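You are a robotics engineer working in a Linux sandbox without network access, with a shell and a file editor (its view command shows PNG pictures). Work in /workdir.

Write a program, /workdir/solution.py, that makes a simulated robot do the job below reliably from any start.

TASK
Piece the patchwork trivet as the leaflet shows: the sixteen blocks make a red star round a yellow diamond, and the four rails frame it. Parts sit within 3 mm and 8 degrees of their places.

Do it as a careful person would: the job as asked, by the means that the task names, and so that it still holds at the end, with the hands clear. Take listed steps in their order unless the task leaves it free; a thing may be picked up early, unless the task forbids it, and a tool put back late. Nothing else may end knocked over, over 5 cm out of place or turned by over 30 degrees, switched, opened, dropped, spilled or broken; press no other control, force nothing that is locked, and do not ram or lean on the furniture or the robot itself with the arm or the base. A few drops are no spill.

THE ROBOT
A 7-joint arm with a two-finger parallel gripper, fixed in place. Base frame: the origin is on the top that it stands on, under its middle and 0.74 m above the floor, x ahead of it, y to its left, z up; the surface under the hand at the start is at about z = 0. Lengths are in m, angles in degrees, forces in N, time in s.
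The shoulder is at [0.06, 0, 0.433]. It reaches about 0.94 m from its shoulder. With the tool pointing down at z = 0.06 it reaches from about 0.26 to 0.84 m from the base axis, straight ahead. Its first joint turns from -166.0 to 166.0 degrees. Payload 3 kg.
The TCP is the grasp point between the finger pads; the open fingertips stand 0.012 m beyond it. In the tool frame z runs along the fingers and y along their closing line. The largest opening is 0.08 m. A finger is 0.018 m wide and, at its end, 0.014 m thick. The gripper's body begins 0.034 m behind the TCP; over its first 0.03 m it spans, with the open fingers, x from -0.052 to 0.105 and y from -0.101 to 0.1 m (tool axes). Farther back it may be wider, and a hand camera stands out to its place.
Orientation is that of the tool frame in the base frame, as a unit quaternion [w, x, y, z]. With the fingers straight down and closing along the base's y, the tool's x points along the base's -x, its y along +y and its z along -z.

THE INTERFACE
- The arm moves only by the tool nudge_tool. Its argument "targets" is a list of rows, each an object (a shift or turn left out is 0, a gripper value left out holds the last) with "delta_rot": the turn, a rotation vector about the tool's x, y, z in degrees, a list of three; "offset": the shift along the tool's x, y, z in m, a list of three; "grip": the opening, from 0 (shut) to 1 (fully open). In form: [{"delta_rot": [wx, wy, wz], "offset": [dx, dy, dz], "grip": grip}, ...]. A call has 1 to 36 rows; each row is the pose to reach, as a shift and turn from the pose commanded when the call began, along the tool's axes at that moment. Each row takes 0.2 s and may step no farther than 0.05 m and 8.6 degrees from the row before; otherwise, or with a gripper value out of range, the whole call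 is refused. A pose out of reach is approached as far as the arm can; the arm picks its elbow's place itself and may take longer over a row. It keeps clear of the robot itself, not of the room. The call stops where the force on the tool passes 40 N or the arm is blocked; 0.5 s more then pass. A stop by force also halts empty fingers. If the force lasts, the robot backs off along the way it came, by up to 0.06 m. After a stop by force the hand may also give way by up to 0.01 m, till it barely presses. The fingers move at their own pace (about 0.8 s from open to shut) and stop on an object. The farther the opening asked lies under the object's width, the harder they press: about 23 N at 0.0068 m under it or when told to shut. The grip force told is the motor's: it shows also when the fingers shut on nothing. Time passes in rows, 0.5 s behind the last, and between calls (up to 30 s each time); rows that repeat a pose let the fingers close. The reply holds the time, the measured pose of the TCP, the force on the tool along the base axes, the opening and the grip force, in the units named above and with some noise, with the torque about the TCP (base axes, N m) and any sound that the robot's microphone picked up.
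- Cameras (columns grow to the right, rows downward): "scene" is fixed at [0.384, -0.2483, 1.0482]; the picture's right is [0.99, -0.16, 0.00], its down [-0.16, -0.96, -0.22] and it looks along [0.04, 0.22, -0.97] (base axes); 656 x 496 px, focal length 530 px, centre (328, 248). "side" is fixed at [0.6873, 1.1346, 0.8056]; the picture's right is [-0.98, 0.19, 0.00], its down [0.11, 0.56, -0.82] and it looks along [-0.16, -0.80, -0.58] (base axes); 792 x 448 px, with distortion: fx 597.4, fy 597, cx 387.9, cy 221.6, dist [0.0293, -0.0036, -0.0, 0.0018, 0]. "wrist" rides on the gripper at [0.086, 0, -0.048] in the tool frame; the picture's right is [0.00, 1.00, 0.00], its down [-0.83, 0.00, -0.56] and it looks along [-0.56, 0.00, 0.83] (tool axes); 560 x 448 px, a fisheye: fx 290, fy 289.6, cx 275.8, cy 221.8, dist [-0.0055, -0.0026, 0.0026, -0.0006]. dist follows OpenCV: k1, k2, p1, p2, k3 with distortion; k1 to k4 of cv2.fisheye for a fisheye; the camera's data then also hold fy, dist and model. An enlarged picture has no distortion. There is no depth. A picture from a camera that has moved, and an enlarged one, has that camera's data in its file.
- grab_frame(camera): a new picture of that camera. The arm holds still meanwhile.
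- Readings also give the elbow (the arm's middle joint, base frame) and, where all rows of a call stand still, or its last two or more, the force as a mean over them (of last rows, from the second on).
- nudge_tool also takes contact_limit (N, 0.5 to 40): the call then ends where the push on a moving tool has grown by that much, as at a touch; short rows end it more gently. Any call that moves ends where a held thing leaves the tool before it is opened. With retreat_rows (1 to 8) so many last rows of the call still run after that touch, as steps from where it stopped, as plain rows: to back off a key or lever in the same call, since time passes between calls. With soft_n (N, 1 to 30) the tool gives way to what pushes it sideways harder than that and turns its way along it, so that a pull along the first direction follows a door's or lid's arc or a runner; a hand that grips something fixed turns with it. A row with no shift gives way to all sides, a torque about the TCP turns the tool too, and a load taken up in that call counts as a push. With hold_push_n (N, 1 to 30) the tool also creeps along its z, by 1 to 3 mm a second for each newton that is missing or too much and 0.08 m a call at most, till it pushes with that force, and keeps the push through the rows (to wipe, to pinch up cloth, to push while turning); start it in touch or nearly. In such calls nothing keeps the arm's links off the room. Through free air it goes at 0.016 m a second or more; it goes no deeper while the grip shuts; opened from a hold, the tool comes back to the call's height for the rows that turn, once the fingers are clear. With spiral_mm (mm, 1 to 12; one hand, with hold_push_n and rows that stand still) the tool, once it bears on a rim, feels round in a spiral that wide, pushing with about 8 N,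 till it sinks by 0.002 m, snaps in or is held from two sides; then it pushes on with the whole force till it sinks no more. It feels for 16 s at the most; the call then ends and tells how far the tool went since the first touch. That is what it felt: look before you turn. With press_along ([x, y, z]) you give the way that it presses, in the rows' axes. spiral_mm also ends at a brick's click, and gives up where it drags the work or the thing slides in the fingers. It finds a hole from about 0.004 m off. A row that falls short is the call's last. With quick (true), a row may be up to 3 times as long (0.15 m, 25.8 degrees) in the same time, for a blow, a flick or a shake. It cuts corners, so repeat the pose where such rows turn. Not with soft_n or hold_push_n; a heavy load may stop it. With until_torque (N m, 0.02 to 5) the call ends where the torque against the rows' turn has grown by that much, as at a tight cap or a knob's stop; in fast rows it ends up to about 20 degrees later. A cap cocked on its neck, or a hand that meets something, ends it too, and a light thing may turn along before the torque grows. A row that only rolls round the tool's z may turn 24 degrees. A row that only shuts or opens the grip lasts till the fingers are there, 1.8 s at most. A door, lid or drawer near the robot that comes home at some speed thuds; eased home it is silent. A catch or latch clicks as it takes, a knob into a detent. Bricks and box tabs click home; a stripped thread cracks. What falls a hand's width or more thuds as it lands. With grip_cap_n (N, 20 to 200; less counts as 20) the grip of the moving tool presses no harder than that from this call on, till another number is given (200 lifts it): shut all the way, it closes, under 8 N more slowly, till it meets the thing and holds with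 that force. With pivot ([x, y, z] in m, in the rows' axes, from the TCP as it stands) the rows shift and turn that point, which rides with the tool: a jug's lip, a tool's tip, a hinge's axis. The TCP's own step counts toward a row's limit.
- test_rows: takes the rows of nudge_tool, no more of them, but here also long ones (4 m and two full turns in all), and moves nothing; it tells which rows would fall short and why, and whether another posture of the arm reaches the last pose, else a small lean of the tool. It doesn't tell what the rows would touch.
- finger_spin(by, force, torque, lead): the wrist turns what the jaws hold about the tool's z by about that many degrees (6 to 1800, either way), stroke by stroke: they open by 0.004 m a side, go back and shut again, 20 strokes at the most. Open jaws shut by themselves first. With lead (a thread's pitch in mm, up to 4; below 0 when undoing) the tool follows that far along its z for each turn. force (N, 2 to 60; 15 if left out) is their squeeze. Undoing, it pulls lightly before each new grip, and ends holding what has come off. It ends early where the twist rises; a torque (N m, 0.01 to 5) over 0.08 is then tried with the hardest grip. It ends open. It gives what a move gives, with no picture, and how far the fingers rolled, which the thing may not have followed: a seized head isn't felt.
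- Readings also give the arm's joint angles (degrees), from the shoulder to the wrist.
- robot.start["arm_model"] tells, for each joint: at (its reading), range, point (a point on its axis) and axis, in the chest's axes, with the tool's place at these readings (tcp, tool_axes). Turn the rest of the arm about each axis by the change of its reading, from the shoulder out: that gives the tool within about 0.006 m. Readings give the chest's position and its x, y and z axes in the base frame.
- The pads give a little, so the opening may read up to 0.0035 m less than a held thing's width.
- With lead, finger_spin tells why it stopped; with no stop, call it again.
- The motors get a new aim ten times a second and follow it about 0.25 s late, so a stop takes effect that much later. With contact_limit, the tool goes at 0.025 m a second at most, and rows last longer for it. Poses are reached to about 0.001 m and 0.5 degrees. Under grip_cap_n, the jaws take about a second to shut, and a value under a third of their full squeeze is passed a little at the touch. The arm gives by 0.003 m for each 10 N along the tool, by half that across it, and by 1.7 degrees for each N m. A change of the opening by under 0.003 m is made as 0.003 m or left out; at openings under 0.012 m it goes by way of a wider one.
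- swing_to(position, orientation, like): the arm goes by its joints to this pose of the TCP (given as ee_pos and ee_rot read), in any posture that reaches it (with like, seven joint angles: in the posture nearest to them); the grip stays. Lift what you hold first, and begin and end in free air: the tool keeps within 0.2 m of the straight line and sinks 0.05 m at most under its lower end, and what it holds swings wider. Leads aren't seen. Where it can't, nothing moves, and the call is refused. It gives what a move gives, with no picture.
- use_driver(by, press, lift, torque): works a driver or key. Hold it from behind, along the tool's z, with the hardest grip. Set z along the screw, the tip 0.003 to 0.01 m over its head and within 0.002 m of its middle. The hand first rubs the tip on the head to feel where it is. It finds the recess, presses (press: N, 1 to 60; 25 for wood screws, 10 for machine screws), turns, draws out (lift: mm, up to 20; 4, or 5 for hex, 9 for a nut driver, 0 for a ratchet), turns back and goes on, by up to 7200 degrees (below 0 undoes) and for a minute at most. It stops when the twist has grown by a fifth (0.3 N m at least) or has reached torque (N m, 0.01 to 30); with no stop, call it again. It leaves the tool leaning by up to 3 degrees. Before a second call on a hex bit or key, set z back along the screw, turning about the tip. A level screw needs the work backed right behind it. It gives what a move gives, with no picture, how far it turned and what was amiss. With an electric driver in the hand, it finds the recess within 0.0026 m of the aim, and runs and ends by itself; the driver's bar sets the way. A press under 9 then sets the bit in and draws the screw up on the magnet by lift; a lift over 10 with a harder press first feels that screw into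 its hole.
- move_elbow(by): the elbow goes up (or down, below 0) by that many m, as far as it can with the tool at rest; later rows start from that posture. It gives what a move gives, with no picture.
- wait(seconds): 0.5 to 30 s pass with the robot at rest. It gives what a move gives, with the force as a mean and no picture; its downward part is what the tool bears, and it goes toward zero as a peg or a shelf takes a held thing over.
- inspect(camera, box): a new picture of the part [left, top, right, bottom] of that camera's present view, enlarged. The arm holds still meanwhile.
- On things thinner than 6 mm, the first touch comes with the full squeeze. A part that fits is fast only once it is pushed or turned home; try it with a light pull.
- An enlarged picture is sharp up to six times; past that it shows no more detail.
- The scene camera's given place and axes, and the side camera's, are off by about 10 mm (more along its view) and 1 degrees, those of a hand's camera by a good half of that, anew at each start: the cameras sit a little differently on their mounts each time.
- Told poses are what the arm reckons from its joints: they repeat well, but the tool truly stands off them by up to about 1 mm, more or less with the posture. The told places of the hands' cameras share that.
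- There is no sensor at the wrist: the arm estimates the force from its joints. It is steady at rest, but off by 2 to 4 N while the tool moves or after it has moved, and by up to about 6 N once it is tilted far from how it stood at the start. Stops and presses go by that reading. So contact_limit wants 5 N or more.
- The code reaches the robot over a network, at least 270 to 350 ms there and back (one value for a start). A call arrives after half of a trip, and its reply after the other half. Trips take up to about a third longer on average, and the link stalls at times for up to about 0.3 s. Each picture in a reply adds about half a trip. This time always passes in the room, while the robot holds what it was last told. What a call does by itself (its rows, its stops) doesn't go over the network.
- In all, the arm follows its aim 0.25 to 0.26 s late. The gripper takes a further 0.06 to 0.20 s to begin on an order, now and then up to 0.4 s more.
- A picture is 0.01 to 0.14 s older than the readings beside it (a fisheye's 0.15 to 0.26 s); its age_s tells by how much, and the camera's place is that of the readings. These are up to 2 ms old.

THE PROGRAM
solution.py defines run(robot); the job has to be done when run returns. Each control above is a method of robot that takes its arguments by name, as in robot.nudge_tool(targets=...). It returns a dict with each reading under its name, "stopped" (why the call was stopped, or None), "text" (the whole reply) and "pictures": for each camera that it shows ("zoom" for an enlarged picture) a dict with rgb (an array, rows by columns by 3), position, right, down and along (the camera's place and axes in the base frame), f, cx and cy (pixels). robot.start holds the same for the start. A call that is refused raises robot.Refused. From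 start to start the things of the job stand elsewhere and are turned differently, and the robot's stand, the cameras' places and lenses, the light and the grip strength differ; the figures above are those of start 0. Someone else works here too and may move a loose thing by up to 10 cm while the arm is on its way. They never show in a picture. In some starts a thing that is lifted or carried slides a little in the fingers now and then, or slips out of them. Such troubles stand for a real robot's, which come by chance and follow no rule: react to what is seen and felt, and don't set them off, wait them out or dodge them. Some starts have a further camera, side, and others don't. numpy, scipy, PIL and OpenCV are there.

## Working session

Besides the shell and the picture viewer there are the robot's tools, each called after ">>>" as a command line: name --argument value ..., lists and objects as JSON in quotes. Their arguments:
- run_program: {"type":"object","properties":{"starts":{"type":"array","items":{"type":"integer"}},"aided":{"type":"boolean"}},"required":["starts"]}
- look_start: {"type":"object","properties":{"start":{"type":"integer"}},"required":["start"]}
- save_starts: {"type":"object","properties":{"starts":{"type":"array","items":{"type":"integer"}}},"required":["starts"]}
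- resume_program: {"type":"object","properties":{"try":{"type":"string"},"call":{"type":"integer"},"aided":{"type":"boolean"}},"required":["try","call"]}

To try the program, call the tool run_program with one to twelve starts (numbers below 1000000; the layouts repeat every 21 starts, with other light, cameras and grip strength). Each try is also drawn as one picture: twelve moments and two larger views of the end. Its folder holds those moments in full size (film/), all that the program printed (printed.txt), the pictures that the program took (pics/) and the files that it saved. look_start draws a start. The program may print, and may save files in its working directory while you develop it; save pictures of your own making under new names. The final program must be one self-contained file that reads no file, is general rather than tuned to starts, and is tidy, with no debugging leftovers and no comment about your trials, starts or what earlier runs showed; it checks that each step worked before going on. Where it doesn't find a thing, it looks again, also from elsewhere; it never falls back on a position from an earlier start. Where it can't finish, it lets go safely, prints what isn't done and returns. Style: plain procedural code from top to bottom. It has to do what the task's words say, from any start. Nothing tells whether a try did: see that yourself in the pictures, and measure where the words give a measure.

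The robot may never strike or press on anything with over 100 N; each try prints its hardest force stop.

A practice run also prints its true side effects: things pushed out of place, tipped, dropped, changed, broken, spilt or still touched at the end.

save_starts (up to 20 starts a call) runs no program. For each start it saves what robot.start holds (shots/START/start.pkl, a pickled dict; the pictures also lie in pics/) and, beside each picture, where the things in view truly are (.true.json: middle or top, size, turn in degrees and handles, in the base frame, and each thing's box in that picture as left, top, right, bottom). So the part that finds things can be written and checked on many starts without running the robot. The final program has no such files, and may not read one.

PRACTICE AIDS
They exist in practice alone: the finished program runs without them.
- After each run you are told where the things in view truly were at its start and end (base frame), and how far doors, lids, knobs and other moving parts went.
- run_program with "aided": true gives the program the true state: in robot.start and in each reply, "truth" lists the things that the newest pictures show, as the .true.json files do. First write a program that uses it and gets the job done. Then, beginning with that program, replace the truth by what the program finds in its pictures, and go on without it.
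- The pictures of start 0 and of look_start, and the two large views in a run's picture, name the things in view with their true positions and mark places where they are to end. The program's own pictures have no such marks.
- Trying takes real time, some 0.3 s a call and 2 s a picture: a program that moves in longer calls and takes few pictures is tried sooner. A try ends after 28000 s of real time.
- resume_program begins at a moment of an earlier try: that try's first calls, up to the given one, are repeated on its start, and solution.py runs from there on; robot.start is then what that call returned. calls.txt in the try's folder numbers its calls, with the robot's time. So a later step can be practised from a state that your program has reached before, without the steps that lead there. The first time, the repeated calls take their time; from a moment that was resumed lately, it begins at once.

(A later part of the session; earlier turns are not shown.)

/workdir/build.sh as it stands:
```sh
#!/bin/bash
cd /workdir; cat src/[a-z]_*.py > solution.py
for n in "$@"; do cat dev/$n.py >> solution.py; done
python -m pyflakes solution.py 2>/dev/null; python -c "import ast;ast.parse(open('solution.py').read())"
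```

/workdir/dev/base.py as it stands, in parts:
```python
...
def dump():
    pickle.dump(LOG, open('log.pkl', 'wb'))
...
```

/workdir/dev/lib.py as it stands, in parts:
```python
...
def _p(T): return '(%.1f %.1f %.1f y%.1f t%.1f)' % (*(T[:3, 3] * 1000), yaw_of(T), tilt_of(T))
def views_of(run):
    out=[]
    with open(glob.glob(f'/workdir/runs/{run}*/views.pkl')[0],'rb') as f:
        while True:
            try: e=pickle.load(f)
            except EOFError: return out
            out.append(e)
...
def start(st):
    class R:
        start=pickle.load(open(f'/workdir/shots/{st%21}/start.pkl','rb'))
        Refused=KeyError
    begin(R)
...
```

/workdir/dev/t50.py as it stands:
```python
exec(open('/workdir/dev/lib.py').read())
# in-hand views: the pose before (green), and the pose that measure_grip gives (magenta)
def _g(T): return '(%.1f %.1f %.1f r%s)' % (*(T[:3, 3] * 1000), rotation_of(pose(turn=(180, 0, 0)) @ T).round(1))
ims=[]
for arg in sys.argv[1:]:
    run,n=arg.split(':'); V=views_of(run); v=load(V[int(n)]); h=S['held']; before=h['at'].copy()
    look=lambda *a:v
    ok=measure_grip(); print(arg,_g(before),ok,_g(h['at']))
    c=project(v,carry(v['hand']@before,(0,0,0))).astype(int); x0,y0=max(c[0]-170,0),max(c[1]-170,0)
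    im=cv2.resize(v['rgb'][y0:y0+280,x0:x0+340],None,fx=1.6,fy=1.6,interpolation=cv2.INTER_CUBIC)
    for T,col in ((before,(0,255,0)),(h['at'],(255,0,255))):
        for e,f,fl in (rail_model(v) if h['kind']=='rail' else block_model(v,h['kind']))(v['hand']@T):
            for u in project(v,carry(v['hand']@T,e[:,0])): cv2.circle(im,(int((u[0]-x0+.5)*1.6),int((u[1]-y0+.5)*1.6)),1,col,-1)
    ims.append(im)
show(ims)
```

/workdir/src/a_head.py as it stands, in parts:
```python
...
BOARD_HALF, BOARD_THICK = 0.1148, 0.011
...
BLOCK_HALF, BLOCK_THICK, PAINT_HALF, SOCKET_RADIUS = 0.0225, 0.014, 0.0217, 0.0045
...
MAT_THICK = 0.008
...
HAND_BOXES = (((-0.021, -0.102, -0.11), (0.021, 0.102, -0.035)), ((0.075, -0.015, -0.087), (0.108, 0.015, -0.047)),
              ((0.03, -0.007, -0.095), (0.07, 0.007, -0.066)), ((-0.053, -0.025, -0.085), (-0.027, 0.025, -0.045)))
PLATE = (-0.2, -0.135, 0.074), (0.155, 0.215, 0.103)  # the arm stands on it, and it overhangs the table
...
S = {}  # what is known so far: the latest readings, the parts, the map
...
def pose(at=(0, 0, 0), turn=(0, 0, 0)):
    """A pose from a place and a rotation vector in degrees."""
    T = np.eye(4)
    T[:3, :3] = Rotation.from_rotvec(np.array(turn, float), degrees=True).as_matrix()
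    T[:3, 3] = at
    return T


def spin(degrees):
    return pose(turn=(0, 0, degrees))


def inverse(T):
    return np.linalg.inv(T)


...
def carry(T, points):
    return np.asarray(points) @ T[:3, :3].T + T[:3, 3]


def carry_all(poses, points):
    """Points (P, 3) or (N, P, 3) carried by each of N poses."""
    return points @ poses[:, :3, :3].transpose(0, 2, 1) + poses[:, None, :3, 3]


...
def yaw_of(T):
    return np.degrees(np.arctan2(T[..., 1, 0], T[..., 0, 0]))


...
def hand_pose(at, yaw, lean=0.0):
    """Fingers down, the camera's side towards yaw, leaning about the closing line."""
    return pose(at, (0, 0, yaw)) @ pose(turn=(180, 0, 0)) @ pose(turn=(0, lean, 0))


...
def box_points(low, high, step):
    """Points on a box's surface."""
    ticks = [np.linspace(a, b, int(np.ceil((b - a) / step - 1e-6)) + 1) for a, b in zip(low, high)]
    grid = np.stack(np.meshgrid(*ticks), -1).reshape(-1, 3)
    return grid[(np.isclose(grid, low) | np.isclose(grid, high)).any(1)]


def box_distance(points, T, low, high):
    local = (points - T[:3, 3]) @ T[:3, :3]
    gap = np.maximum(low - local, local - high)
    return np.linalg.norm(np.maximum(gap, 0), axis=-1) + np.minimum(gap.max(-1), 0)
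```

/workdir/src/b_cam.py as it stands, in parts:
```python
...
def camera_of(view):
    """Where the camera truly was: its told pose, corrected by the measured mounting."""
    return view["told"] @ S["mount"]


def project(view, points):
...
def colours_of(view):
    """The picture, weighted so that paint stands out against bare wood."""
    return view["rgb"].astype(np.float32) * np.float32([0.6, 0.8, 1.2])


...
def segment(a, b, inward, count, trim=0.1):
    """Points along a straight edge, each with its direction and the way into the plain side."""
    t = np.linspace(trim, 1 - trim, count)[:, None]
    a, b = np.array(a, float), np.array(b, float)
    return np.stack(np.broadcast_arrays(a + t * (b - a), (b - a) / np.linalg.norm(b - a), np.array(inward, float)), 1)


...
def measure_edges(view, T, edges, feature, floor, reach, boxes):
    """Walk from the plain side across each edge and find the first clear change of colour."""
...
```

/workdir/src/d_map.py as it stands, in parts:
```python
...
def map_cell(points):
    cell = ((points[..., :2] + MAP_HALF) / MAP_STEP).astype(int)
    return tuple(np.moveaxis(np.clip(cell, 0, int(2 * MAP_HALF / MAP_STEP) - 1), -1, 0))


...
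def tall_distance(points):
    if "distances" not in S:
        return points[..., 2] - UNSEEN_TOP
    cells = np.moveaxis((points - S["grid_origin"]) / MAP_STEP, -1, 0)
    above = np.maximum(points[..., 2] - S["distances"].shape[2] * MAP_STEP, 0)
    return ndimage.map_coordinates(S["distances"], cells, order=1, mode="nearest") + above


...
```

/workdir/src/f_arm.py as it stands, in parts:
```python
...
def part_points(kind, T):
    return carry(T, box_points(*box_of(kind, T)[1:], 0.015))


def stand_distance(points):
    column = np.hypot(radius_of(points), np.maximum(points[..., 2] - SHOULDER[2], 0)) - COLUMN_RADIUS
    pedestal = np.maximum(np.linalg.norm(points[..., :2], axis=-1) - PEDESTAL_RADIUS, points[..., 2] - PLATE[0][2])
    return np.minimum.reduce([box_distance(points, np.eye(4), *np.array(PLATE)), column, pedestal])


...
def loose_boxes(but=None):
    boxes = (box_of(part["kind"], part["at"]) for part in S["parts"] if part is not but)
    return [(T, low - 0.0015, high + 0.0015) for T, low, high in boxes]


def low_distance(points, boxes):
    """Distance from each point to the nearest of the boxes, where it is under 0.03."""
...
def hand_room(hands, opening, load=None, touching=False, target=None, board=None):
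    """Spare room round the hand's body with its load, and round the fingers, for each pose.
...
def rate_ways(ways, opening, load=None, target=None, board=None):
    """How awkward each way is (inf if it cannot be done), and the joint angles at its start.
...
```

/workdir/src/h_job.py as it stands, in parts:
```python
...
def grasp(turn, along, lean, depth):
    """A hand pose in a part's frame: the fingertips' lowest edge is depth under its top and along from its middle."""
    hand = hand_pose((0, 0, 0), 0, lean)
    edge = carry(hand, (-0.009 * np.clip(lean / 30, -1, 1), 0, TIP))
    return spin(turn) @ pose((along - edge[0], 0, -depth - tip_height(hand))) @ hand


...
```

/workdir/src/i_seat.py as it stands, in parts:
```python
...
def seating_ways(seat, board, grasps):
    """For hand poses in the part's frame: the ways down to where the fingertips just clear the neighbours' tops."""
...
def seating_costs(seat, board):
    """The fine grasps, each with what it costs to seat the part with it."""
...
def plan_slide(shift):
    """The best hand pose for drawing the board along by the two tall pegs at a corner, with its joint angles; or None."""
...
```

```bash
cd /workdir && ls runs/021_start26 runs/021_start26/film; grep -n ' 57[0-9]\.' runs/021_start26/calls.txt | head -20; head -5 runs/021_start26/calls.txt; tail -45 runs/021_start26/out.txt | cut -c1-200
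```

```text
runs/021_start26:
S.pkl
Send.pkl
calls.txt
film
film.png
out.txt
pics
printed.txt
solution.py
views.pkl

runs/021_start26/film:
00_0s.png
01_29s.png
02_80s.png
03_125s.png
04_195s.png
05_272s.png
06_419s.png
07_577s.png
08_712s.png
09_834s.png
10_1026s.png
11_1189s.png
357:357 570.6 s nudge_tool
358:358 572.4 s nudge_tool
359:359 573.5 s nudge_tool
360:360 575.2 s nudge_tool
361:361 576.7 s nudge_tool
362:362 578.5 s nudge_tool
1 0.9 s nudge_tool
2 1.3 s grab_frame
3 4.1 s swing_to
4 6.6 s swing_to
5 6.9 s grab_frame
1089| 1129 measure_grip (-0.5 0.0 5.3 r[ 0.  0. -0.])
1090| 1129 measure_grip -> (True, 'v105', '(-1.2 -0.0 4.9 r[ 0.   0.9 -0.2])')
1091| 1129 board_is_there -> (True, 'v106', '(265.5 227.9 11.5 y-82.3 t0.0)')
1096| 1135 measure_grip (-1.2 -0.0 4.9 r[ 0.   0.9 -0.2])
1098| 1135 measure_grip -> (True, 'v107', '(-1.0 -0.0 5.2 r[ 0.   0.8 -0.1])')
1099| 1135 board_is_there -> (True, 'v108', '(264.0 227.9 11.5 y-82.4 t0.0)')
1102| 1139 sink_swaying (np.float64(38.4), 0.0015)
1118| 1147 sink_swaying -> (None, '(287.3 126.8 38.3 y-172.2 t1.1)', [0.6, 0.6, -0.8])
1118| 1147 lower_onto_seat -> (True, '(287.3 126.8 38.3 y-172.2 t1.1)', '(0.6 -0.4 7.6 y0.1 t0.3)')
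1129| 1154 touch_down -> 25.6
1132| 1156 let_go -> (np.True_, 'v108')
1135| 1161 board_is_there -> (True, 'v109', '(264.7 228.6 11.5 y-82.5 t0.0)')
1137| 1164 board_is_there -> (True, 'v110', '(264.5 228.6 11.5 y-82.6 t0.0)')
1137| 1164 check_trivet -> ('v110', [1, 1, 1, 1, 1, 1, 1, 1, 1, 1, 1, 1, 1, 1, 1, 1, 1, 1, 0, 1])
1137| 1164 fill ('=========', 18, 'rail')
1138| 1164 fetch raised RuntimeError('the hand has no room at the seat')
1138| 1164 recover (264.7 234.0 169.4 y-89.9 t19.8)
1138| 1166 fetch raised RuntimeError('the hand has no room at the seat')
1138| 1166 recover (264.5 233.9 169.3 y-90.0 t19.9)
1139| 1167 fetch raised RuntimeError('the hand has no room at the seat')
1139| 1167 recover (264.5 233.8 169.3 y-90.0 t19.9)
1140| 1168 fetch raised RuntimeError('the hand has no room at the seat')
1140| 1168 recover (264.5 233.9 169.3 y-90.0 t19.9)
1140| 1170 fetch raised RuntimeError('the hand has no room at the seat')
1140| 1170 recover (264.5 233.9 169.3 y-90.0 t19.9)
1141| 1171 fetch raised RuntimeError('the hand has no room at the seat')
1143| 1173 board_is_there -> (True, 'v111', '(264.6 228.6 11.5 y-82.5 t0.0)')
1145| 1175 board_is_there -> (True, 'v112', '(264.2 228.6 11.5 y-82.5 t0.0)')
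1145| 1175 check_trivet -> ('v112', [1, 1, 1, 1, 1, 1, 1, 1, 1, 1, 1, 1, 1, 1, 1, 1, 1, 1, 0, 1])
1145| 1175 fill ('=========', 18, 'rail')
1145| 1175 fetch raised RuntimeError('the hand has no room at the seat')
1145| 1175 recover (261.5 233.6 169.5 y-59.9 t19.9)
1146| 1177 fetch raised RuntimeError('the hand has no room at the seat')
1146| 1177 recover (261.7 233.5 169.4 y-59.9 t20.0)
1147| 1179 fetch raised RuntimeError('the hand has no room at the seat')
1147| 1179 recover (261.7 233.5 169.4 y-59.9 t20.0)
1147| 1180 fetch raised RuntimeError('the hand has no room at the seat')
1147| 1180 recover (261.8 233.5 169.4 y-59.9 t20.0)
1148| 1182 fetch raised RuntimeError('the hand has no room at the seat')
1148| 1182 recover (261.8 233.5 169.4 y-59.9 t20.0)
1149| 1183 fetch raised RuntimeError('the hand has no room at the seat')
1151| 1185 board_is_there -> (True, 'v113', '(264.6 228.4 11.5 y-82.4 t0.0)')
1153| 1188 board_is_there -> (True, 'v114', '(264.6 228.4 11.5 y-82.5 t0.0)')
1153| 1188 check_trivet -> ('v114', [1, 1, 1, 1, 1, 1, 1, 1, 1, 1, 1, 1, 1, 1, 1, 1, 1, 1, 0, 1])
1154| 1189 END
```

View /workdir/runs/021_start26/film/07_577s.png

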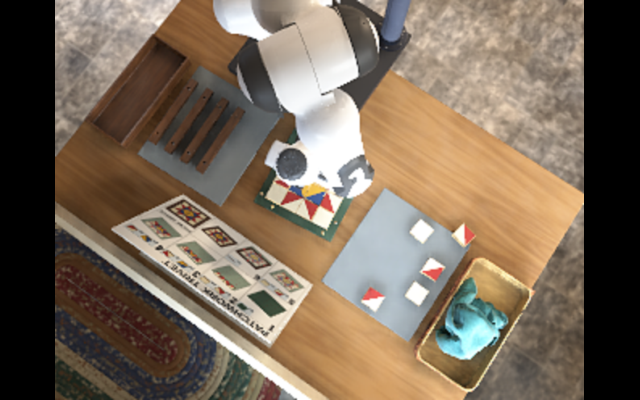

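View /workdir/runs/021_start26/film/11_1189s.png

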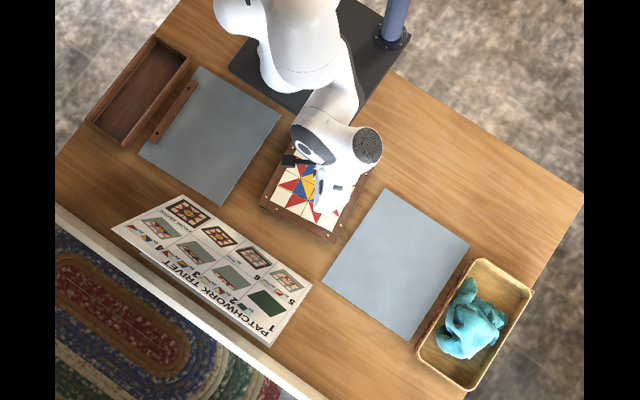

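```bash
cd /workdir && cat > dev/t51.py <<'E'
exec(open('/workdir/dev/lib.py').read())
S.update(pickle.load(open('/workdir/runs/021_start26/S.pkl','rb')))
for s in S['seats'][:16]: s['filled']=True
S['parts']=[p for p in S['parts'] if p['kind']=='rail']
print(_p(S['board']))
seat=S['seats'][18]; print(_p(S['board']@seat['at']))
np.set_printoptions(precision=0)
def diag(board):
  for turn in (0,180):
    for along in (0,.04,.06,.07,.085):
        row=[]
        for lean in (-25,-12,0,12,25,40):
            g=grasp(turn,along,lean,.007)[None]
            w=seating_ways(seat,board,g)
            load=carry_all(inverse(g),part_points('rail',np.eye(4)))
            r=[hand_room(w[:,k],.028,load,k>0,None,board) for k in range(3)]
            b=min(x[0][0] for x in r); f=min(x[1][0] for x in r)
            c=rate_ways(w,.028,load,board=board)[0][0]
            row.append('%4.0f %3.0f %4.1f'%(b*1000,f*1000,c))
        print(turn,along,' | '.join(row))
diag(S['board'])
for sh in ((.02,0,0),(.03,.03,0)): print(sh); diag(pose(sh)@S['board'])
h=hand_pose((.2435,.1898,.0393),-172.7,12.8)
for l,hh in HAND_BOXES: print(box_distance(carry(h,box_points(l,hh,.005)),np.eye(4),*np.array(PLATE)).min()*1000)
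h=hand_pose((.2435,.1898,.0393),-172.7,-12.8)
for l,hh in HAND_BOXES: print(box_distance(carry(h,box_points(l,hh,.005)),np.eye(4),*np.array(PLATE)).min()*1000)
E
python dev/t51.py
```

```text
(264.9 215.3 11.5 y-83.0 t0.0)
(163.4 191.5 25.5 y97.0 t0.0)
0 0  -17 -18  inf |  -17 -17  inf |  -18 -17  inf |  -18 -17  inf |  -17 -18  inf |  -17 -18  inf
0 0.04   -8  -0  inf |  -15  -0  inf |  -18  -3  inf |  -18  -9  inf |  -17 -12  inf |  -17 -18  inf
0 0.06   -1   1  inf |  -12   1  inf |  -13   1  inf |  -18   1  inf |  -18   1  inf |  -18  -3  inf
0 0.07    9   1  2.0 |   -4   1  inf |  -13   1  inf |  -17   1  inf |  -18   1  inf |  -18   1  inf
0 0.085    9   1  1.9 |    9   1  2.2 |    1   1  2.5 |   -9   1  inf |  -16   1  inf |  -18   1  inf
180 0  -17 -18  inf |  -18 -17  inf |  -18 -17  inf |  -17 -17  inf |  -17 -18  inf |  -17 -18  inf
180 0.04  -17 -18  inf |  -18 -17  inf |  -18 -17  inf |  -18 -17  inf |  -17 -18  inf |  -17 -18  inf
180 0.06  -20 -18  inf |  -18 -17  inf |  -18 -17  inf |  -18 -17  inf |  -18 -18  inf |  -18 -18  inf
180 0.07  -29 -18  inf |  -18 -17  inf |  -18 -17  inf |  -18 -17  inf |  -18 -18  inf |  -18 -18  inf
180 0.085  -42 -18  inf |  -23 -17  inf |  -18 -17  inf |  -18 -17  inf |  -18 -18  inf |  -18 -18  inf
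(0.02, 0, 0)
0 0  -17 -17  inf |  -17 -17  inf |  -18 -17  inf |  -18 -17  inf |  -17 -17  inf |  -17 -16  inf
0 0.04   -6  -0  inf |  -14  -0  inf |  -18  -3  inf |  -18  -9  inf |  -17 -12  inf |  -17 -17  inf
0 0.06   -1   1  inf |   -2   1  inf |   -3   1  inf |  -11   1  inf |  -12   1  inf |  -15  -3  inf
0 0.07    9   1  1.9 |   -4   1  inf |   -3   1  inf |   -3   1  inf |  -10   1  inf |  -15   1  inf
0 0.085   16   1  1.5 |   11   1  2.0 |    1   1  2.7 |   -3   1  inf |   -4   1  inf |  -13   1  inf
180 0  -17 -17  inf |  -18 -17  inf |  -18 -17  inf |  -17 -17  inf |  -17 -17  inf |  -17 -18  inf
180 0.04  -17 -12  inf |  -18 -12  inf |  -18 -13  inf |  -18 -13  inf |  -17 -13  inf |  -17 -15  inf
180 0.06  -17  -9  inf |  -18 -10  inf |  -18 -10  inf |  -18 -11  inf |  -17 -12  inf |  -17 -13  inf
180 0.07  -19  -8  inf |  -18  -9  inf |  -18  -9  inf |  -18 -10  inf |  -17 -10  inf |  -17 -12  inf
180 0.085  -28  -6  inf |  -18  -7  inf |  -18  -7  inf |  -18  -8  inf |  -17  -9  inf |  -17 -10  inf
(0.03, 0.03, 0)
0 0  -12  -6  inf |  -14  -6  inf |  -18  -5  inf |  -18  -6  inf |  -17  -6  inf |  -17  -6  inf
0 0.04   14   1  1.5 |   10   1  2.0 |    9   1  2.3 |   -1   1  inf |  -10   1  inf |  -15   1  inf
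0 0.06   16   1  1.4 |   16   1  1.6 |   12   1  2.0 |   10   1  2.7 |    2   1  3.5 |  -13   1  inf
0 0.07   16   1  1.4 |   16   1  1.6 |   16   1  1.7 |   11   1  2.6 |   10   1  3.0 |   -9   1  inf
0 0.085   16   1  1.4 |   16   1  1.7 |   16   1  1.7 |   16   1  2.3 |   11   1  2.9 |   -1   1  inf
180 0  -17  -6  inf |  -18  -6  inf |  -18  -5  inf |  -14  -6  inf |  -12  -6  inf |   -3   1  inf
180 0.04  -17  -2  inf |  -18  -2  inf |  -18  -3  inf |  -18  -3  inf |  -17  -4  inf |  -17  -5  inf
180 0.06  -17   1  inf |  -18   0  inf |  -18  -0  inf |  -18  -1  inf |  -17  -2  inf |  -17  -3  inf
180 0.07  -17   1  inf |  -18   1  inf |  -18   1  inf |  -18   0  inf |  -17  -0  inf |  -17  -2  inf
180 0.085  -17   4  inf |  -18   3  inf |  -18   1  inf |  -18   1  inf |  -17   1  inf |  -17   0  inf
71.86474843053284
4.27307765256841
38.01655266501853
121.4008862331033
47.38605730096971
-14.283155480855166
2.213287727614394
96.03012991480946
```

```bash
cd /workdir && cat > dev/t52.py <<'E'
exec(open('/workdir/dev/lib.py').read())
S.update(pickle.load(open(sys.argv[1],'rb')))
for s in S['seats'][:16]: s['filled']=True
S['parts']=[p for p in S['parts'] if p['kind']=='rail']
needy=S['seats'][16:]
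rim = box_points((-BOARD_HALF, -BOARD_HALF, 0), (BOARD_HALF, BOARD_HALF, 0), 0.01)
for length in (.025,.04):
  for angle in range(0,360,30):
        shift = carry(spin(yaw_of(S["board"]) + angle), (length, 0, 0))
        board = pose(shift) @ S["board"]
        points = carry(board, rim)
        room = (low_distance(points, loose_boxes()).min(), tall_distance(points).min() + 0.003, stand_distance(points).min())
        new = np.abs(carry(inverse(S["board as mapped"]), points)[:, :2]).max(1) > BOARD_HALF + 0.008
        mat=(S["heights"][map_cell(points[new])] > MAT_THICK * 0.6).sum()
        print(shift*1000,np.array(room)*1000,mat,np.array([seating_costs(s,board)[1].min() for s in needy]),plan_slide(shift) is not None)
H=S['heights']; c=map_cell(S['board'][:3,3]); im=np.clip(H[c[0]-70:c[0]+70,c[1]-70:c[1]+70]/0.02*200+30,0,255).astype(np.uint8)
im=cv2.applyColorMap(cv2.resize(im,None,fx=5,fy=5,interpolation=0),cv2.COLORMAP_JET)[::-1,::-1]
cv2.imwrite('tmp/a.png',im)
E
python dev/t52.py runs/021_start26/S.pkl
```

```text
[  3.1 -24.8   0. ] [ 30.  102.1  49.9] 10 [0.8 1.  inf 2.1] True
[ 15.1 -20.    0. ] [30.  90.1 62.7] 38 [0.8 1.  inf 2. ] True
[23.  -9.8  0. ] [30.  82.1 64.5] 43 [0.8 0.9 inf 1.8] True
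[24.8  3.1  0. ] [30.  80.3 65.4] 22 [0.9 0.8 4.2 1.7] True
[20.  15.1  0. ] [30.  85.2 64.6] 31 [0.8 0.8 5.1 1.7] True
[ 9.8 23.   0. ] [30.  95.4 63. ] 30 [0.8 0.8 4.6 1.8] True
[-3.1 24.8  0. ] [ 30.  108.2  62.5] 10 [0.8 0.8 3.5 2. ] True
[-15.1  20.    0. ] [ 30.  120.2  62.5] 8 [0.8 0.8 4.8 2.1] True
[-23.    9.8   0. ] [ 30.  128.1  52.1] 3 [0.8 0.9 inf 2.6] True
[-24.8  -3.1   0. ] [ 30.  129.9  41.4] 0 [0.9 1.  inf 2.7] True
[-20.  -15.1   0. ] [ 30.  125.1  36.6] 12 [0.9 1.1 inf 2.6] True
[ -9.8 -23.    0. ] [ 30.  114.9  40. ] 20 [0.9 1.1 inf 2.4] True
[  4.9 -39.7   0. ] [ 30.  100.3  44.8] 16 [0.9 1.1 inf 2.2] True
[ 24.1 -31.9   0. ] [30.  81.  64.2] 46 [0.9 1.  inf 1.9] True
[ 36.8 -15.6   0. ] [30.  68.3 68.9] 35 [1.7 0.8 inf 1.7] True
[39.7  4.9  0. ] [30.  65.4 71.3] 37 [1.7 0.8 3.7 1.4] True
[31.9 24.1  0. ] [30.  73.2 68.9] 34 [1.4 0.8 3.1 1.4] True
[15.6 36.8  0. ] [30.  89.6 64.2] 51 [0.8 0.8 2.8 1.5] True
[-4.9 39.7  0. ] [ 30.  110.3  62.5] 25 [0.8 0.8 2.9 1.8] True
[-24.1  31.9   0. ] [ 30.  129.2  62.5] 11 [0.8 0.8 2.9 2.4] True
[-36.8  15.6   0. ] [ 30.  141.9  48.5] 3 [0.8 0.9 5.  2.8] True
[-39.7  -4.9   0. ] [ 30.  144.8  30.2] 0 [1.  1.1 inf 3. ] True
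[-31.9 -24.1   0. ] [ 30.  137.   21.7] 9 [1.  1.2 inf 3.1] True
[-15.6 -36.8   0. ] [ 30.  120.7  27.7] 14 [1.  1.2 inf 2.5] True
```

View /workdir/tmp/a.png

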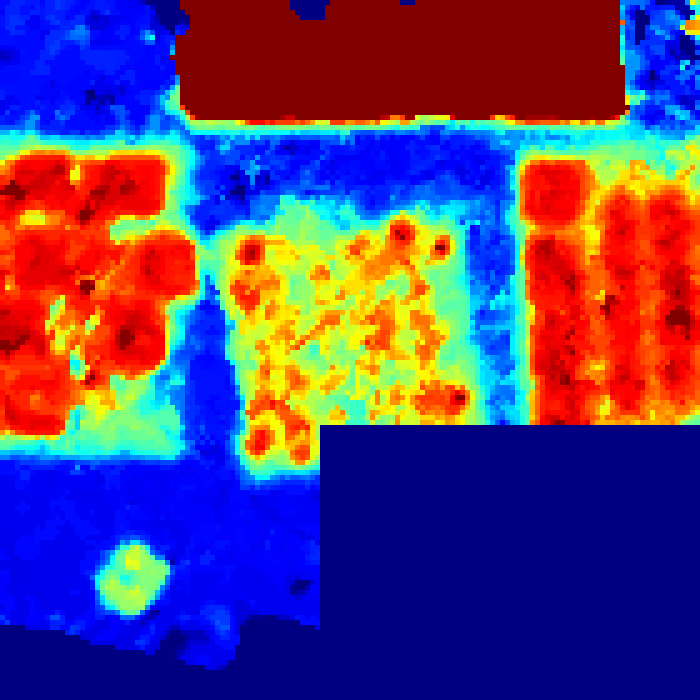

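```bash
cd /workdir && cat dev/e10.py | head -30; cat > dev/e11.py <<'E'

def run(robot):
    r = robot.wait(seconds=0.5)
    print(r['ee_pos'], r['ft_force'], r['moment'])
    w, x, y, z = r['ee_rot']; R = Rotation.from_quat([x, y, z, w]).as_matrix()
    for k in range(9):
        r = robot.nudge_tool(targets=[{'offset': (R.T @ (0, 0, -0.001)).tolist()}] * 3)
        print(k, np.array(r['ee_pos']) * 1000, r['ft_force'], [round(m, 2) for m in r['moment']], r['stopped'])
        if abs(r['ft_force'][2]) > 14 or r['stopped']: break
    robot.grab_frame(camera='scene')
    if 'side' in robot.start['pictures']: robot.grab_frame(camera='side')
    robot.grab_frame(camera='wrist')
E
./build.sh e11; sed -n 355,366p runs/021_start26/calls.txt
```

```text
def run(robot):
    S.update(_pk.load(open('/workdir/runs/017_start25/S.pkl', 'rb')), robot=robot)
    f = open('/workdir/runs/017_start25/views.pkl', 'rb')
    for i in range(110): e = _pk.load(f)
    S.update(e['state']); note(robot.start)
    seat = S['seats'][19]
    for mode, dx, dy, yaw in [(m, *d) for d in ((0,0,0), (1.2,0,0), (-1.2,0,0), (0,-1.2,0), (0,1.2,0), (0,0,.7), (0,0,-.7), (2,0,0), (-2,0,0), (0,2,0)) for m in (1, 0)]:
        for k in range(6):
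            if not S['held'] or not holding():
                if S['held']: recover()
                fetch(seat); continue
            (hover, low, deepest), joints = plan_seating(seat)
            travel(hover, joints) if not nearly_at(hover) else move(hover)
            if not measure_grip() or tilt_of(S['held']['at']) > 4:
                set_aside(); continue
            board_is_there(look()); break
        (hover, low, deepest), joints = plan_seating(seat)
        at = S['board'] @ seat['at']; err = at @ pose((dx / 1e3, dy / 1e3, 0), (0, 0, yaw)) @ inverse(at)
        settle_at(err @ low); p0 = _p(inverse(at) @ S['hand'] @ S['held']['at']); g0 = S['held']['at'].copy()
        stopped = sink_swaying(deepest[2, 3]) if mode else feel(raised(S["hand"], deepest[2, 3] - S["hand"][2, 3]), 8, 0.003)
        p1 = _p(inverse(at) @ S['hand'] @ S['held']['at']); F = S['force']
        move(raised(S['hand'], 0.028), step=.006)
        if holding(): measure_grip()
        print('sway' if mode else 'plain', (dx, dy, yaw), p0, '->', p1, bool(stopped), F, 'pitch change %.1f' % tilt_of(S['held']['at'] @ inverse(g0)))
355 567.9 s nudge_tool
356 568.9 s nudge_tool
357 570.6 s nudge_tool
358 572.4 s nudge_tool
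359 573.5 s nudge_tool
360 575.2 s nudge_tool
361 576.7 s nudge_tool
362 578.5 s nudge_tool
363 580.2 s nudge_tool
364 582.2 s swing_to
365 583.8 s swing_to
366 585.6 s swing_to
```

>>> resume_program --try "021_start26" --call 361

```text
start 26: the program ran to its end; ended at 593 s after 12 calls; force stops 0; side effects: qt block12 is still touched; picture: runs/022_start26/film.png
truly, at the start (base frame, m): trivet backboard middle [0.263, 0.216, 0.013], turned -173.0 degrees; cream quilt block middle [0.348, 0.6, 0.015], turned 179.0 degrees; red and cream quilt block middle [0.031, 0.431, 0.007], turned 50.0 degrees; red and cream quilt block middle [0.273, 0.6, 0.015], turned -180.0 degrees; cream quilt block middle [0.273, 0.43, 0.015], turned -87.0 degrees; red and cream quilt block middle [0.423, 0.515, 0.015], turned 1.0 degrees; blue and yellow quilt block middle [0.264, 0.01, 0.015], turned 6.0 degrees; blue and yellow quilt block middle [0.431, 0.63, 0.015], turned 96.0 degrees; red and cream quilt block middle [0.276, 0.541, 0.015], turned 92.0 degrees; red and cream quilt block middle [0.348, 0.515, 0.015], turned 87.0 degrees; blue and yellow quilt block middle [0.339, 0.014, 0.015], turned 93.0 degrees; blue and yellow quilt block middle [0.199, 0.005, 0.015], turned 0.0 degrees; red and cream quilt block middle [0.423, 0.43, 0.015], turned -179.0 degrees; cream quilt block middle [0.414, 0.017, 0.015], turned -177.0 degrees; red and cream quilt block middle [0.337, 0.393, 0.015], turned 4.0 degrees; red and cream quilt block middle [0.153, 0.62, 0.013], turned -103.0 degrees
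truly, at the end (base frame, m): trivet backboard middle [0.263, 0.216, 0.013], turned -173.0 degrees; cream quilt block middle [0.348, 0.6, 0.015], turned 179.0 degrees; red and cream quilt block middle [0.294, 0.15, 0.018], turned -173.0 degrees; red and cream quilt block middle [0.273, 0.6, 0.015], turned -180.0 degrees; cream quilt block middle [0.324, 0.293, 0.018], turned -82.0 degrees; red and cream quilt block middle [0.423, 0.515, 0.015], turned 1.0 degrees; blue and yellow quilt block middle [0.237, 0.236, 0.018], turned -83.0 degrees; blue and yellow quilt block middle [0.243, 0.19, 0.018], turned 7.0 degrees; red and cream quilt block middle [0.232, 0.281, 0.018], turned 5.0 degrees; red and cream quilt block middle [0.278, 0.287, 0.018], turned 97.0 degrees; blue and yellow quilt block middle [0.283, 0.241, 0.018], turned -173.0 degrees; blue and yellow quilt block middle [0.289, 0.196, 0.018], turned 97.0 degrees; red and cream quilt block middle [0.335, 0.202, 0.018], turned 7.0 degrees; cream quilt block middle [0.34, 0.156, 0.018], turned -173.0 degrees; red and cream quilt block middle [0.33, 0.247, 0.018], turned -83.0 degrees; red and cream quilt block middle [0.153, 0.62, 0.013], turned -103.0 degrees
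[0.2423, 0.19, 0.0445] [1.1, -0.5, -0.6] [-0.18, 0.35, 0.06]
0 [242.2 190.3  43.3] [1.6, -0.1, -0.7] [-0.14, 0.39, 0.07] None
1 [242.1 190.   42.4] [1.5, 0.0, -0.5] [-0.13, 0.37, 0.03] None
2 [242.1 190.3  41.4] [2.1, 0.6, -0.7] [-0.24, 0.44, 0.04] None
3 [242.3 190.   40.3] [2.0, 0.6, 0.0] [-0.2, 0.41, 0.06] None
4 [242.2 190.1  39.4] [1.4, 1.1, 0.1] [-0.31, 0.35, 0.11] None
5 [242.1 190.   39.1] [0.7, 0.5, 2.2] [-0.31, 0.41, 0.09] None
6 [242.1 190.   39.1] [1.2, 1.3, 1.1] [-0.29, 0.39, 0.11] None
7 [241.9 189.9  39. ] [0.8, 0.6, 4.2] [-0.29, 0.33, 0.1] None
8 [241.8 190.   39. ] [-1.3, 1.0, 14.4] [-0.3, 0.34, 0.08] None
```

```bash
cd /workdir && cat > dev/t53.py <<'E'
exec(open('/workdir/dev/lib.py').read())
# all in-hand views of blocks: collect into one pickle
out=[]
for d in sorted(glob.glob('/workdir/runs/0[12]*_start*')):
    if int(d.split('/')[-1][:3])<17 or not glob.glob(d+'/views.pkl'): continue
    try: V=views_of(d.split('/')[-1])
    except Exception as e: print(d,e); continue
    for n,e in enumerate(V):
        if e['by']=='measure_grip' and e['state']['held']: out.append((d.split('/')[-1],n,e))
pickle.dump(out,open('/workdir/tmp/grips.pkl','wb'))
import collections; print(collections.Counter((r,e['state']['held']['kind']) for r,n,e in out))
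E
python dev/t53.py; python dev/t50.py 021_start26:64 021_start26:69 021_start26:76 021_start32:72 021_start32:79 020_start49:77
```

```text
Counter({('017_start28', 'blue'): 95, ('019_start25', 'rail'): 41, ('021_start23', 'cream'): 13, ('017_start25', 'rail'): 11, ('021_start26', 'cream'): 9, ('017_start25', 'red'): 8, ('020_start49', 'cream'): 8, ('020_start49', 'red'): 8, ('021_start23', 'red'): 8, ('021_start26', 'red'): 8, ('021_start32', 'red'): 8, ('021_start41', 'cream'): 8, ('021_start41', 'red'): 8, ('021_start32', 'cream'): 7, ('021_start23', 'rail'): 5, ('021_start41', 'rail'): 5, ('017_start25', 'cream'): 4, ('017_start25', 'blue'): 4, ('020_start49', 'blue'): 4, ('020_start49', 'rail'): 4, ('021_start23', 'blue'): 4, ('021_start26', 'blue'): 4, ('021_start26', 'rail'): 4, ('021_start32', 'blue'): 4, ('021_start32', 'rail'): 4, ('021_start41', 'blue'): 4})
021_start26:64 (0.3 0.0 7.3 r[  0.   0. -90.]) True (3.1 0.0 5.9 r[  1.   -0.9 -89.9])
021_start26:69 (0.2 0.0 6.7 r[  -0.   -0. -180.]) True (-3.7 -0.0 10.2 r[  -2.4   -0.  -180. ])
021_start26:76 (0.7 -0.0 6.8 r[ 0. -0.  0.]) True (-0.0 -0.0 6.6 r[ 0.  -0.5 -0.1])
021_start32:72 (-0.8 -0.0 6.8 r[  -0.   -0. -180.]) True (-5.6 -0.0 9.9 r[  -2.5    0.1 -179.9])
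021_start32:79 (-0.3 -0.0 6.7 r[-0.  0.  0.]) True (-0.3 0.0 6.8 r[-0.  -0.1 -0.1])
020_start49:77 (0.4 -0.0 6.7 r[   0.9    0.2 -179.9]) True (-4.1 -0.0 9.8 r[  -1.8    0.2 -179.9])
```

View /workdir/tmp/a.png

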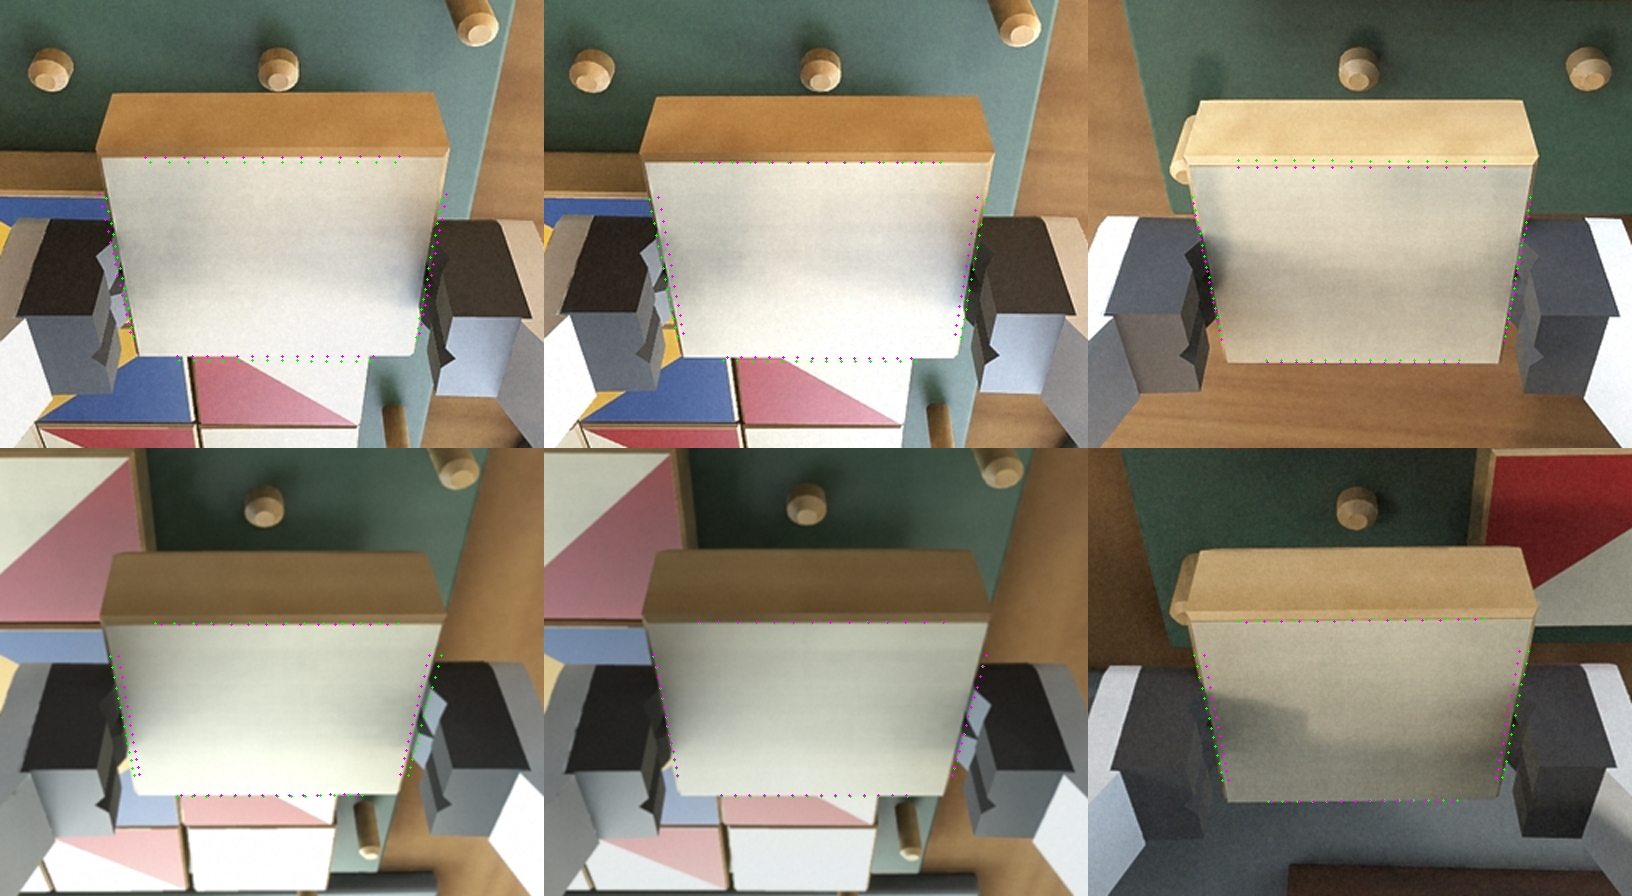

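```bash
cd /workdir && cat > dev/t54.py <<'E'
exec(open('/workdir/dev/lib.py').read())
G=pickle.load(open('/workdir/tmp/grips.pkl','rb'))
np.set_printoptions(precision=2)
a,b,t=PAINT_HALF,BLOCK_HALF,BLOCK_THICK
E={'near':segment((-a,a,0),(a,a,0),(0,-1,0),14,.15),'far':segment((-a,-a,0),(a,-a,0),(0,1,0),14,.15),
   'L':segment((a,a,0),(a,.008,0),(-1,0,0),6),'R':segment((-a,a,0),(-a,.008,0),(1,0,0),6),
   'L2':segment((a,.008,0),(a,-a,0),(-1,0,0),8),'R2':segment((-a,.008,0),(-a,-a,0),(1,0,0),8),
   'foot':segment((-b,b,-t),(b,b,-t),(0,0,1),14,.15),'fl':segment((b,b,0),(b,b,-t),(-1,0,0),6,.2),'fr':segment((-b,b,0),(-b,b,-t),(1,0,0),6,.2)}
print(list(E))
for r,n,e in G:
    if r<'020' or e['state']['held']['kind']=='rail': continue
    v=load(e); T=v['hand']@S['held']['at']; eye=carry(inverse(T),camera_of(v)[:3,3])
    T=T@spin(90*np.round((np.degrees(np.arctan2(eye[1],eye[0]))-90)/90))
    row=[]
    for k,ed in E.items():
        seen,found,goal,normal=measure_edges(v,T,ed,colours_of(v),2.5,.002,())
        P=carry(T,ed[:,0]); uv=project(v,P); d=((project(v,P-1e-3*ed[:,2]@T[:3,:3].T)-uv)*normal).sum(1)
        off=((goal-uv)*normal).sum(1)/d; ok=seen&found
        row.append('%5.2f(%2d)'%(np.median(off[ok]) if ok.any() else np.nan,ok.sum()))
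    print(r[4:],n,S['held']['kind'][:2],*row)
E
python dev/t54.py | awk 'NR==1|| /cr/ || NR%3==0' | head -70
```

```text
['near', 'far', 'L', 'R', 'L2', 'R2', 'foot', 'fl', 'fr']
start49 24 cr  0.58(14) -0.81(14) -0.08( 1) -0.07( 1)   nan( 0)   nan( 0) -1.19(14)  0.06( 6)  0.09( 6)
start49 28 cr  0.37(14)  0.46(14) -0.17( 1) -1.38( 1)   nan( 0)   nan( 0) -1.47(14) -0.05( 6)  0.12( 6)
start49 37 cr -0.79(14)  0.57(14) -0.03( 1)  0.41( 1)   nan( 0)   nan( 0) -1.82(14) -0.30( 6) -0.32( 6)
start49 47 bl  0.16(14) -0.67(14) -0.22( 1)  0.06( 1)   nan( 0)   nan( 0) -1.36(14) -0.05( 6)  0.16( 6)
start49 56 bl  0.44(14) -0.71(14) -0.10( 1) -0.05( 1)   nan( 0)   nan( 0) -1.18(14)  0.05( 6)  0.15( 6)
start49 66 cr  0.24(14) -0.44(14) -0.17( 1) -0.21( 1)   nan( 0)   nan( 0) -1.40(14) -0.03( 6)  0.02( 6)
start49 75 cr  0.86(14) -1.10(14) -0.09( 1) -0.10( 1)   nan( 0)   nan( 0) -0.97(14)  0.19( 6)  0.17( 6)
start49 77 cr  0.19(14)  0.43(14)  0.12( 1) -0.02( 1)   nan( 0)   nan( 0) -1.40(14)  0.16( 6)  0.10( 6)
start49 79 cr -0.33(14) -0.09(14)  1.61( 1)  1.85( 1)   nan( 0)   nan( 0) -0.18(14)  1.79( 6)  1.67( 6)
start49 82 cr -0.02(14) -0.26(14)  0.04( 1)  0.08( 1)   nan( 0)   nan( 0) -1.50(14)  0.05( 6)  0.07( 6)
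start23 25 cr  0.58(14)  0.59(14) -0.00( 1)  0.40( 1)  0.10( 1)   nan( 0) -1.09(14)  0.19( 6)  0.55( 6)
start23 31 re  0.58(14)  0.45( 4)  0.04( 1)  0.34( 1)   nan( 0)   nan( 0) -1.27(14)  0.04( 6)  0.44( 6)
start23 34 cr -0.06(14)  0.73(14)  0.27( 1)  0.53( 1)   nan( 0)   nan( 0) -1.62(14)  0.10( 6)  0.56( 6)
start23 40 bl -0.22(14)  0.95(14)   nan( 0)  0.33( 1)  0.13( 1)   nan( 0) -1.55(14)  0.09( 6)  0.40( 6)
start23 49 re -0.06(14)  0.64(14)   nan( 0)  0.90( 1)   nan( 0)   nan( 0) -1.58(14) -0.08( 6)  0.53( 6)
start23 61 re  0.82(14)  0.13(14) -1.35( 1)  0.47( 1)   nan( 0)   nan( 0) -0.84(14)  0.28( 6)  0.65( 6)
start23 64 cr  0.86(14) -0.27(14)  0.24( 1)  0.94( 1)   nan( 0)   nan( 0) -0.43(14)  0.76( 6)  0.79( 6)
start23 71 re -0.33(14)  1.08(14)   nan( 0)   nan( 0)  0.38( 3)  0.27( 1) -1.52(14) -0.06( 4)  0.48( 4)
start23 74 cr -1.08(11) -0.21( 7) -1.93( 1) -0.83( 1) -1.94( 1)   nan( 0) -0.05( 4)  0.57( 6)  0.77( 6)
start23 76 cr -0.04(14)  0.42(14)  0.62( 3)  0.41( 4)   nan( 0)   nan( 0) -1.17(14)  0.65( 6)  0.49( 6)
start23 78 cr  0.86(14)  0.46(11)  0.16( 3)  0.34( 3)   nan( 0)   nan( 0) -0.80(14)  0.47( 6)  0.56( 6)
start23 88 cr  0.56(14)  0.40(12)  0.26( 1)  0.45( 1)   nan( 0)   nan( 0) -0.95(14)  0.43( 6)  0.62( 6)
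start23 90 cr -0.07(14)  0.29(14)  0.45( 1)  0.55( 1)   nan( 0)   nan( 0) -1.13(14)  0.46( 6)  0.65( 6)
start23 92 cr  0.89(14)  0.51(13)  0.12( 1)  0.51( 1)  0.41( 1)   nan( 0) -0.67(14)  0.49( 6)  0.74( 6)
start23 94 cr -0.06(14)  0.29(14)  0.43( 1)  0.59( 1)   nan( 0)   nan( 0) -1.12(14)  0.45( 6)  0.67( 6)
start23 96 cr  0.88(14)  0.45(14)  0.11( 1)  0.54( 1)  0.45( 1)   nan( 0) -0.67(14)  0.48( 6)  0.76( 6)
start23 98 cr -0.06(14)  0.37(14)  0.40( 1)  0.61( 1)  0.13( 1)   nan( 0) -1.14(14)  0.44( 6)  0.68( 6)
start23 100 cr  0.88(14)  0.43(14)  0.09( 1)  0.55( 1)  0.47( 1)   nan( 0) -0.68(14)  0.47( 6)  0.77( 6)
start26 24 cr  0.93(14) -0.89(14) -0.18( 1) -0.12( 1)   nan( 0)   nan( 0) -0.94(14)  0.08( 6)  0.83( 6)
start26 27 re  0.45(14) -0.18(14) -0.68( 2)  0.32( 2)   nan( 0)   nan( 0) -1.44(14)  0.03( 6)  0.25( 6)
start26 33 cr  0.96(14) -0.89(14) -0.10( 2)  0.15( 2)   nan( 0)   nan( 0) -0.62(14)  0.29( 6)  0.56( 6)
start26 36 re -0.29(14)  0.65(14)  0.49( 2) -0.59( 1)   nan( 0)   nan( 0) -1.95(14) -0.13( 6) -0.07( 6)
start26 49 re  0.34(14) -0.16(14) -1.70( 1)  0.16( 1)   nan( 0)   nan( 0) -1.38(14)  0.04( 6)  0.32( 6)
start26 58 bl  0.04(14)  0.25(14) -0.74( 2)  0.08( 2)   nan( 0)   nan( 0) -1.75(14)  0.01( 6)  0.17( 6)
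start26 64 cr  1.34(14) -0.75( 8)  0.31( 2)  0.02( 2)   nan( 0)   nan( 0) -0.52(14)  0.25( 6)  0.47( 6)
start26 66 cr  0.57(14)  0.82(12) -0.28( 2) -0.73( 2)   nan( 0)   nan( 0) -1.90(14) -0.76( 6) -0.69( 6)
start26 69 cr  0.48(14) -0.51(10)  0.36( 2)  0.04( 2)   nan( 0)   nan( 0) -1.38(14)  0.02( 6)  0.22( 6)
start26 71 cr  0.10(14)  0.35(14)  1.20( 2) -0.18( 2)   nan( 0)  1.45( 1) -0.20(14)  1.50( 6)  1.75( 6)
start26 73 cr  0.26(14)  0.36(14)  1.17( 2)  1.51( 2)   nan( 0)  1.10( 1)  0.03(14)  1.53( 6)  1.85( 6)
start26 76 cr -0.74(14)  1.14(14) -0.03( 2)  0.05( 2)   nan( 0)   nan( 0) -1.97(14) -0.21( 6) -0.09( 6)
start26 90 re  0.05(14) -0.83(14)   nan( 0)   nan( 0) -0.03( 1)  0.25( 2) -1.83(14)  0.06( 5)  0.24( 5)
start26 93 cr  0.82(14) -0.78(14)   nan( 0)   nan( 0) -0.05( 1)  0.37( 2) -1.27(14)  0.20( 5)  0.34( 5)
start32 24 cr  0.11(14)  0.35(10)   nan( 0)   nan( 0)   nan( 0)   nan( 0) -1.77(14) -0.67( 6)  0.30( 6)
start32 27 re  0.67(14) -0.10(14) -1.58( 1)  0.48( 1)   nan( 0)   nan( 0) -1.12(14) -0.30( 6)  0.62( 6)
start32 33 cr  0.44(14)  0.91(14) -0.44( 1)  0.77( 1)   nan( 0)   nan( 0) -1.84(14) -0.47( 6)  0.39( 6)
start32 36 re -0.13(14)  0.45(14) -1.87( 1) -0.67( 1)   nan( 0)   nan( 0) -1.66(14) -0.31( 6)  0.55( 6)
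start32 45 re -0.44(14)  0.50(14) -1.10( 1)  0.52( 1)   nan( 0)   nan( 0) -1.78(14) -0.46( 6)  0.52( 6)
start32 56 bl  0.24(14) -0.01(14) -1.33( 1)  0.36( 1)   nan( 0)   nan( 0) -1.43(14) -0.35( 6)  0.49( 6)
start32 62 cr -0.72(14)  0.47(14) -0.26( 1)  1.00( 1)   nan( 0)   nan( 0) -1.91(14) -0.44( 6)  0.39( 6)
start32 65 re  0.39(14) -0.08(14) -0.37( 1) -0.69( 1)   nan( 0)   nan( 0) -1.32(14) -0.35( 6)  0.48( 6)
start32 72 cr  0.21(14)  0.12(13)   nan( 0)   nan( 0)   nan( 0)   nan( 0) -1.67(14) -0.62( 6)  0.33( 6)
start32 74 cr  0.01(14)  0.32(14)   nan( 0)   nan( 0)  0.45( 1)   nan( 0) -0.04(14)  1.47( 6)  1.79( 6)
start32 76 cr  0.30(14)  0.35(14)   nan( 0)   nan( 0)  0.31( 1)   nan( 0)  0.01(14)  1.27( 6)  1.72( 6)
start32 79 cr  0.42(14)  0.10(14) -0.40( 1)  0.92( 1)   nan( 0)   nan( 0) -1.30(14) -0.36( 6)  0.53( 6)
start41 26 cr  0.85(14) -0.62(14)  0.43( 1) -0.29( 1)   nan( 0)   nan( 0) -0.76(14)  0.64( 6)  0.00( 6)
start41 35 cr  1.08(14) -0.84(14)  0.31( 1)  0.21( 1)   nan( 0)   nan( 0) -0.51(14)  0.62( 6)  0.15( 6)
start41 44 bl  0.17(14)  0.15(14)  0.26( 1) -1.54( 1)   nan( 0)   nan( 0) -1.53(14)  0.35( 6) -0.29( 6)
start41 58 bl  1.07(14) -0.39(14) -1.62( 1)  0.01( 1)   nan( 0)   nan( 0) -0.79(14)  0.53( 6) -0.09( 6)
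start41 67 cr  0.23(14)  0.47(14)  0.92( 1) -0.28( 1)   nan( 0)   nan( 0) -1.58(14)  0.42( 6) -0.22( 6)
start41 69 cr  0.09(14)  0.42(14)  1.31( 1)  0.96( 1)   nan( 0)   nan( 0) -0.53(14)  1.48( 6)  0.88( 6)
start41 71 cr  0.33(14)  0.37(14)  1.25( 1)   nan( 0)   nan( 0)   nan( 0) -0.29(14)  1.50( 6)  1.74( 6)
start41 74 cr -0.89(14)  0.96(14)  0.30( 1)  0.21( 1)   nan( 0)   nan( 0) -1.96(14)  0.15( 6) -0.53( 6)
start41 83 cr -0.12(14)  0.62(14)   nan( 0)   nan( 0)   nan( 0) -0.13( 1) -1.95(14)  0.41( 5) -0.19( 5)
start41 85 cr  0.31(14)  0.32(14)   nan( 0)   nan( 0)   nan( 0)  0.34( 2) -1.44(14)  0.69( 5)  0.51( 5)
```

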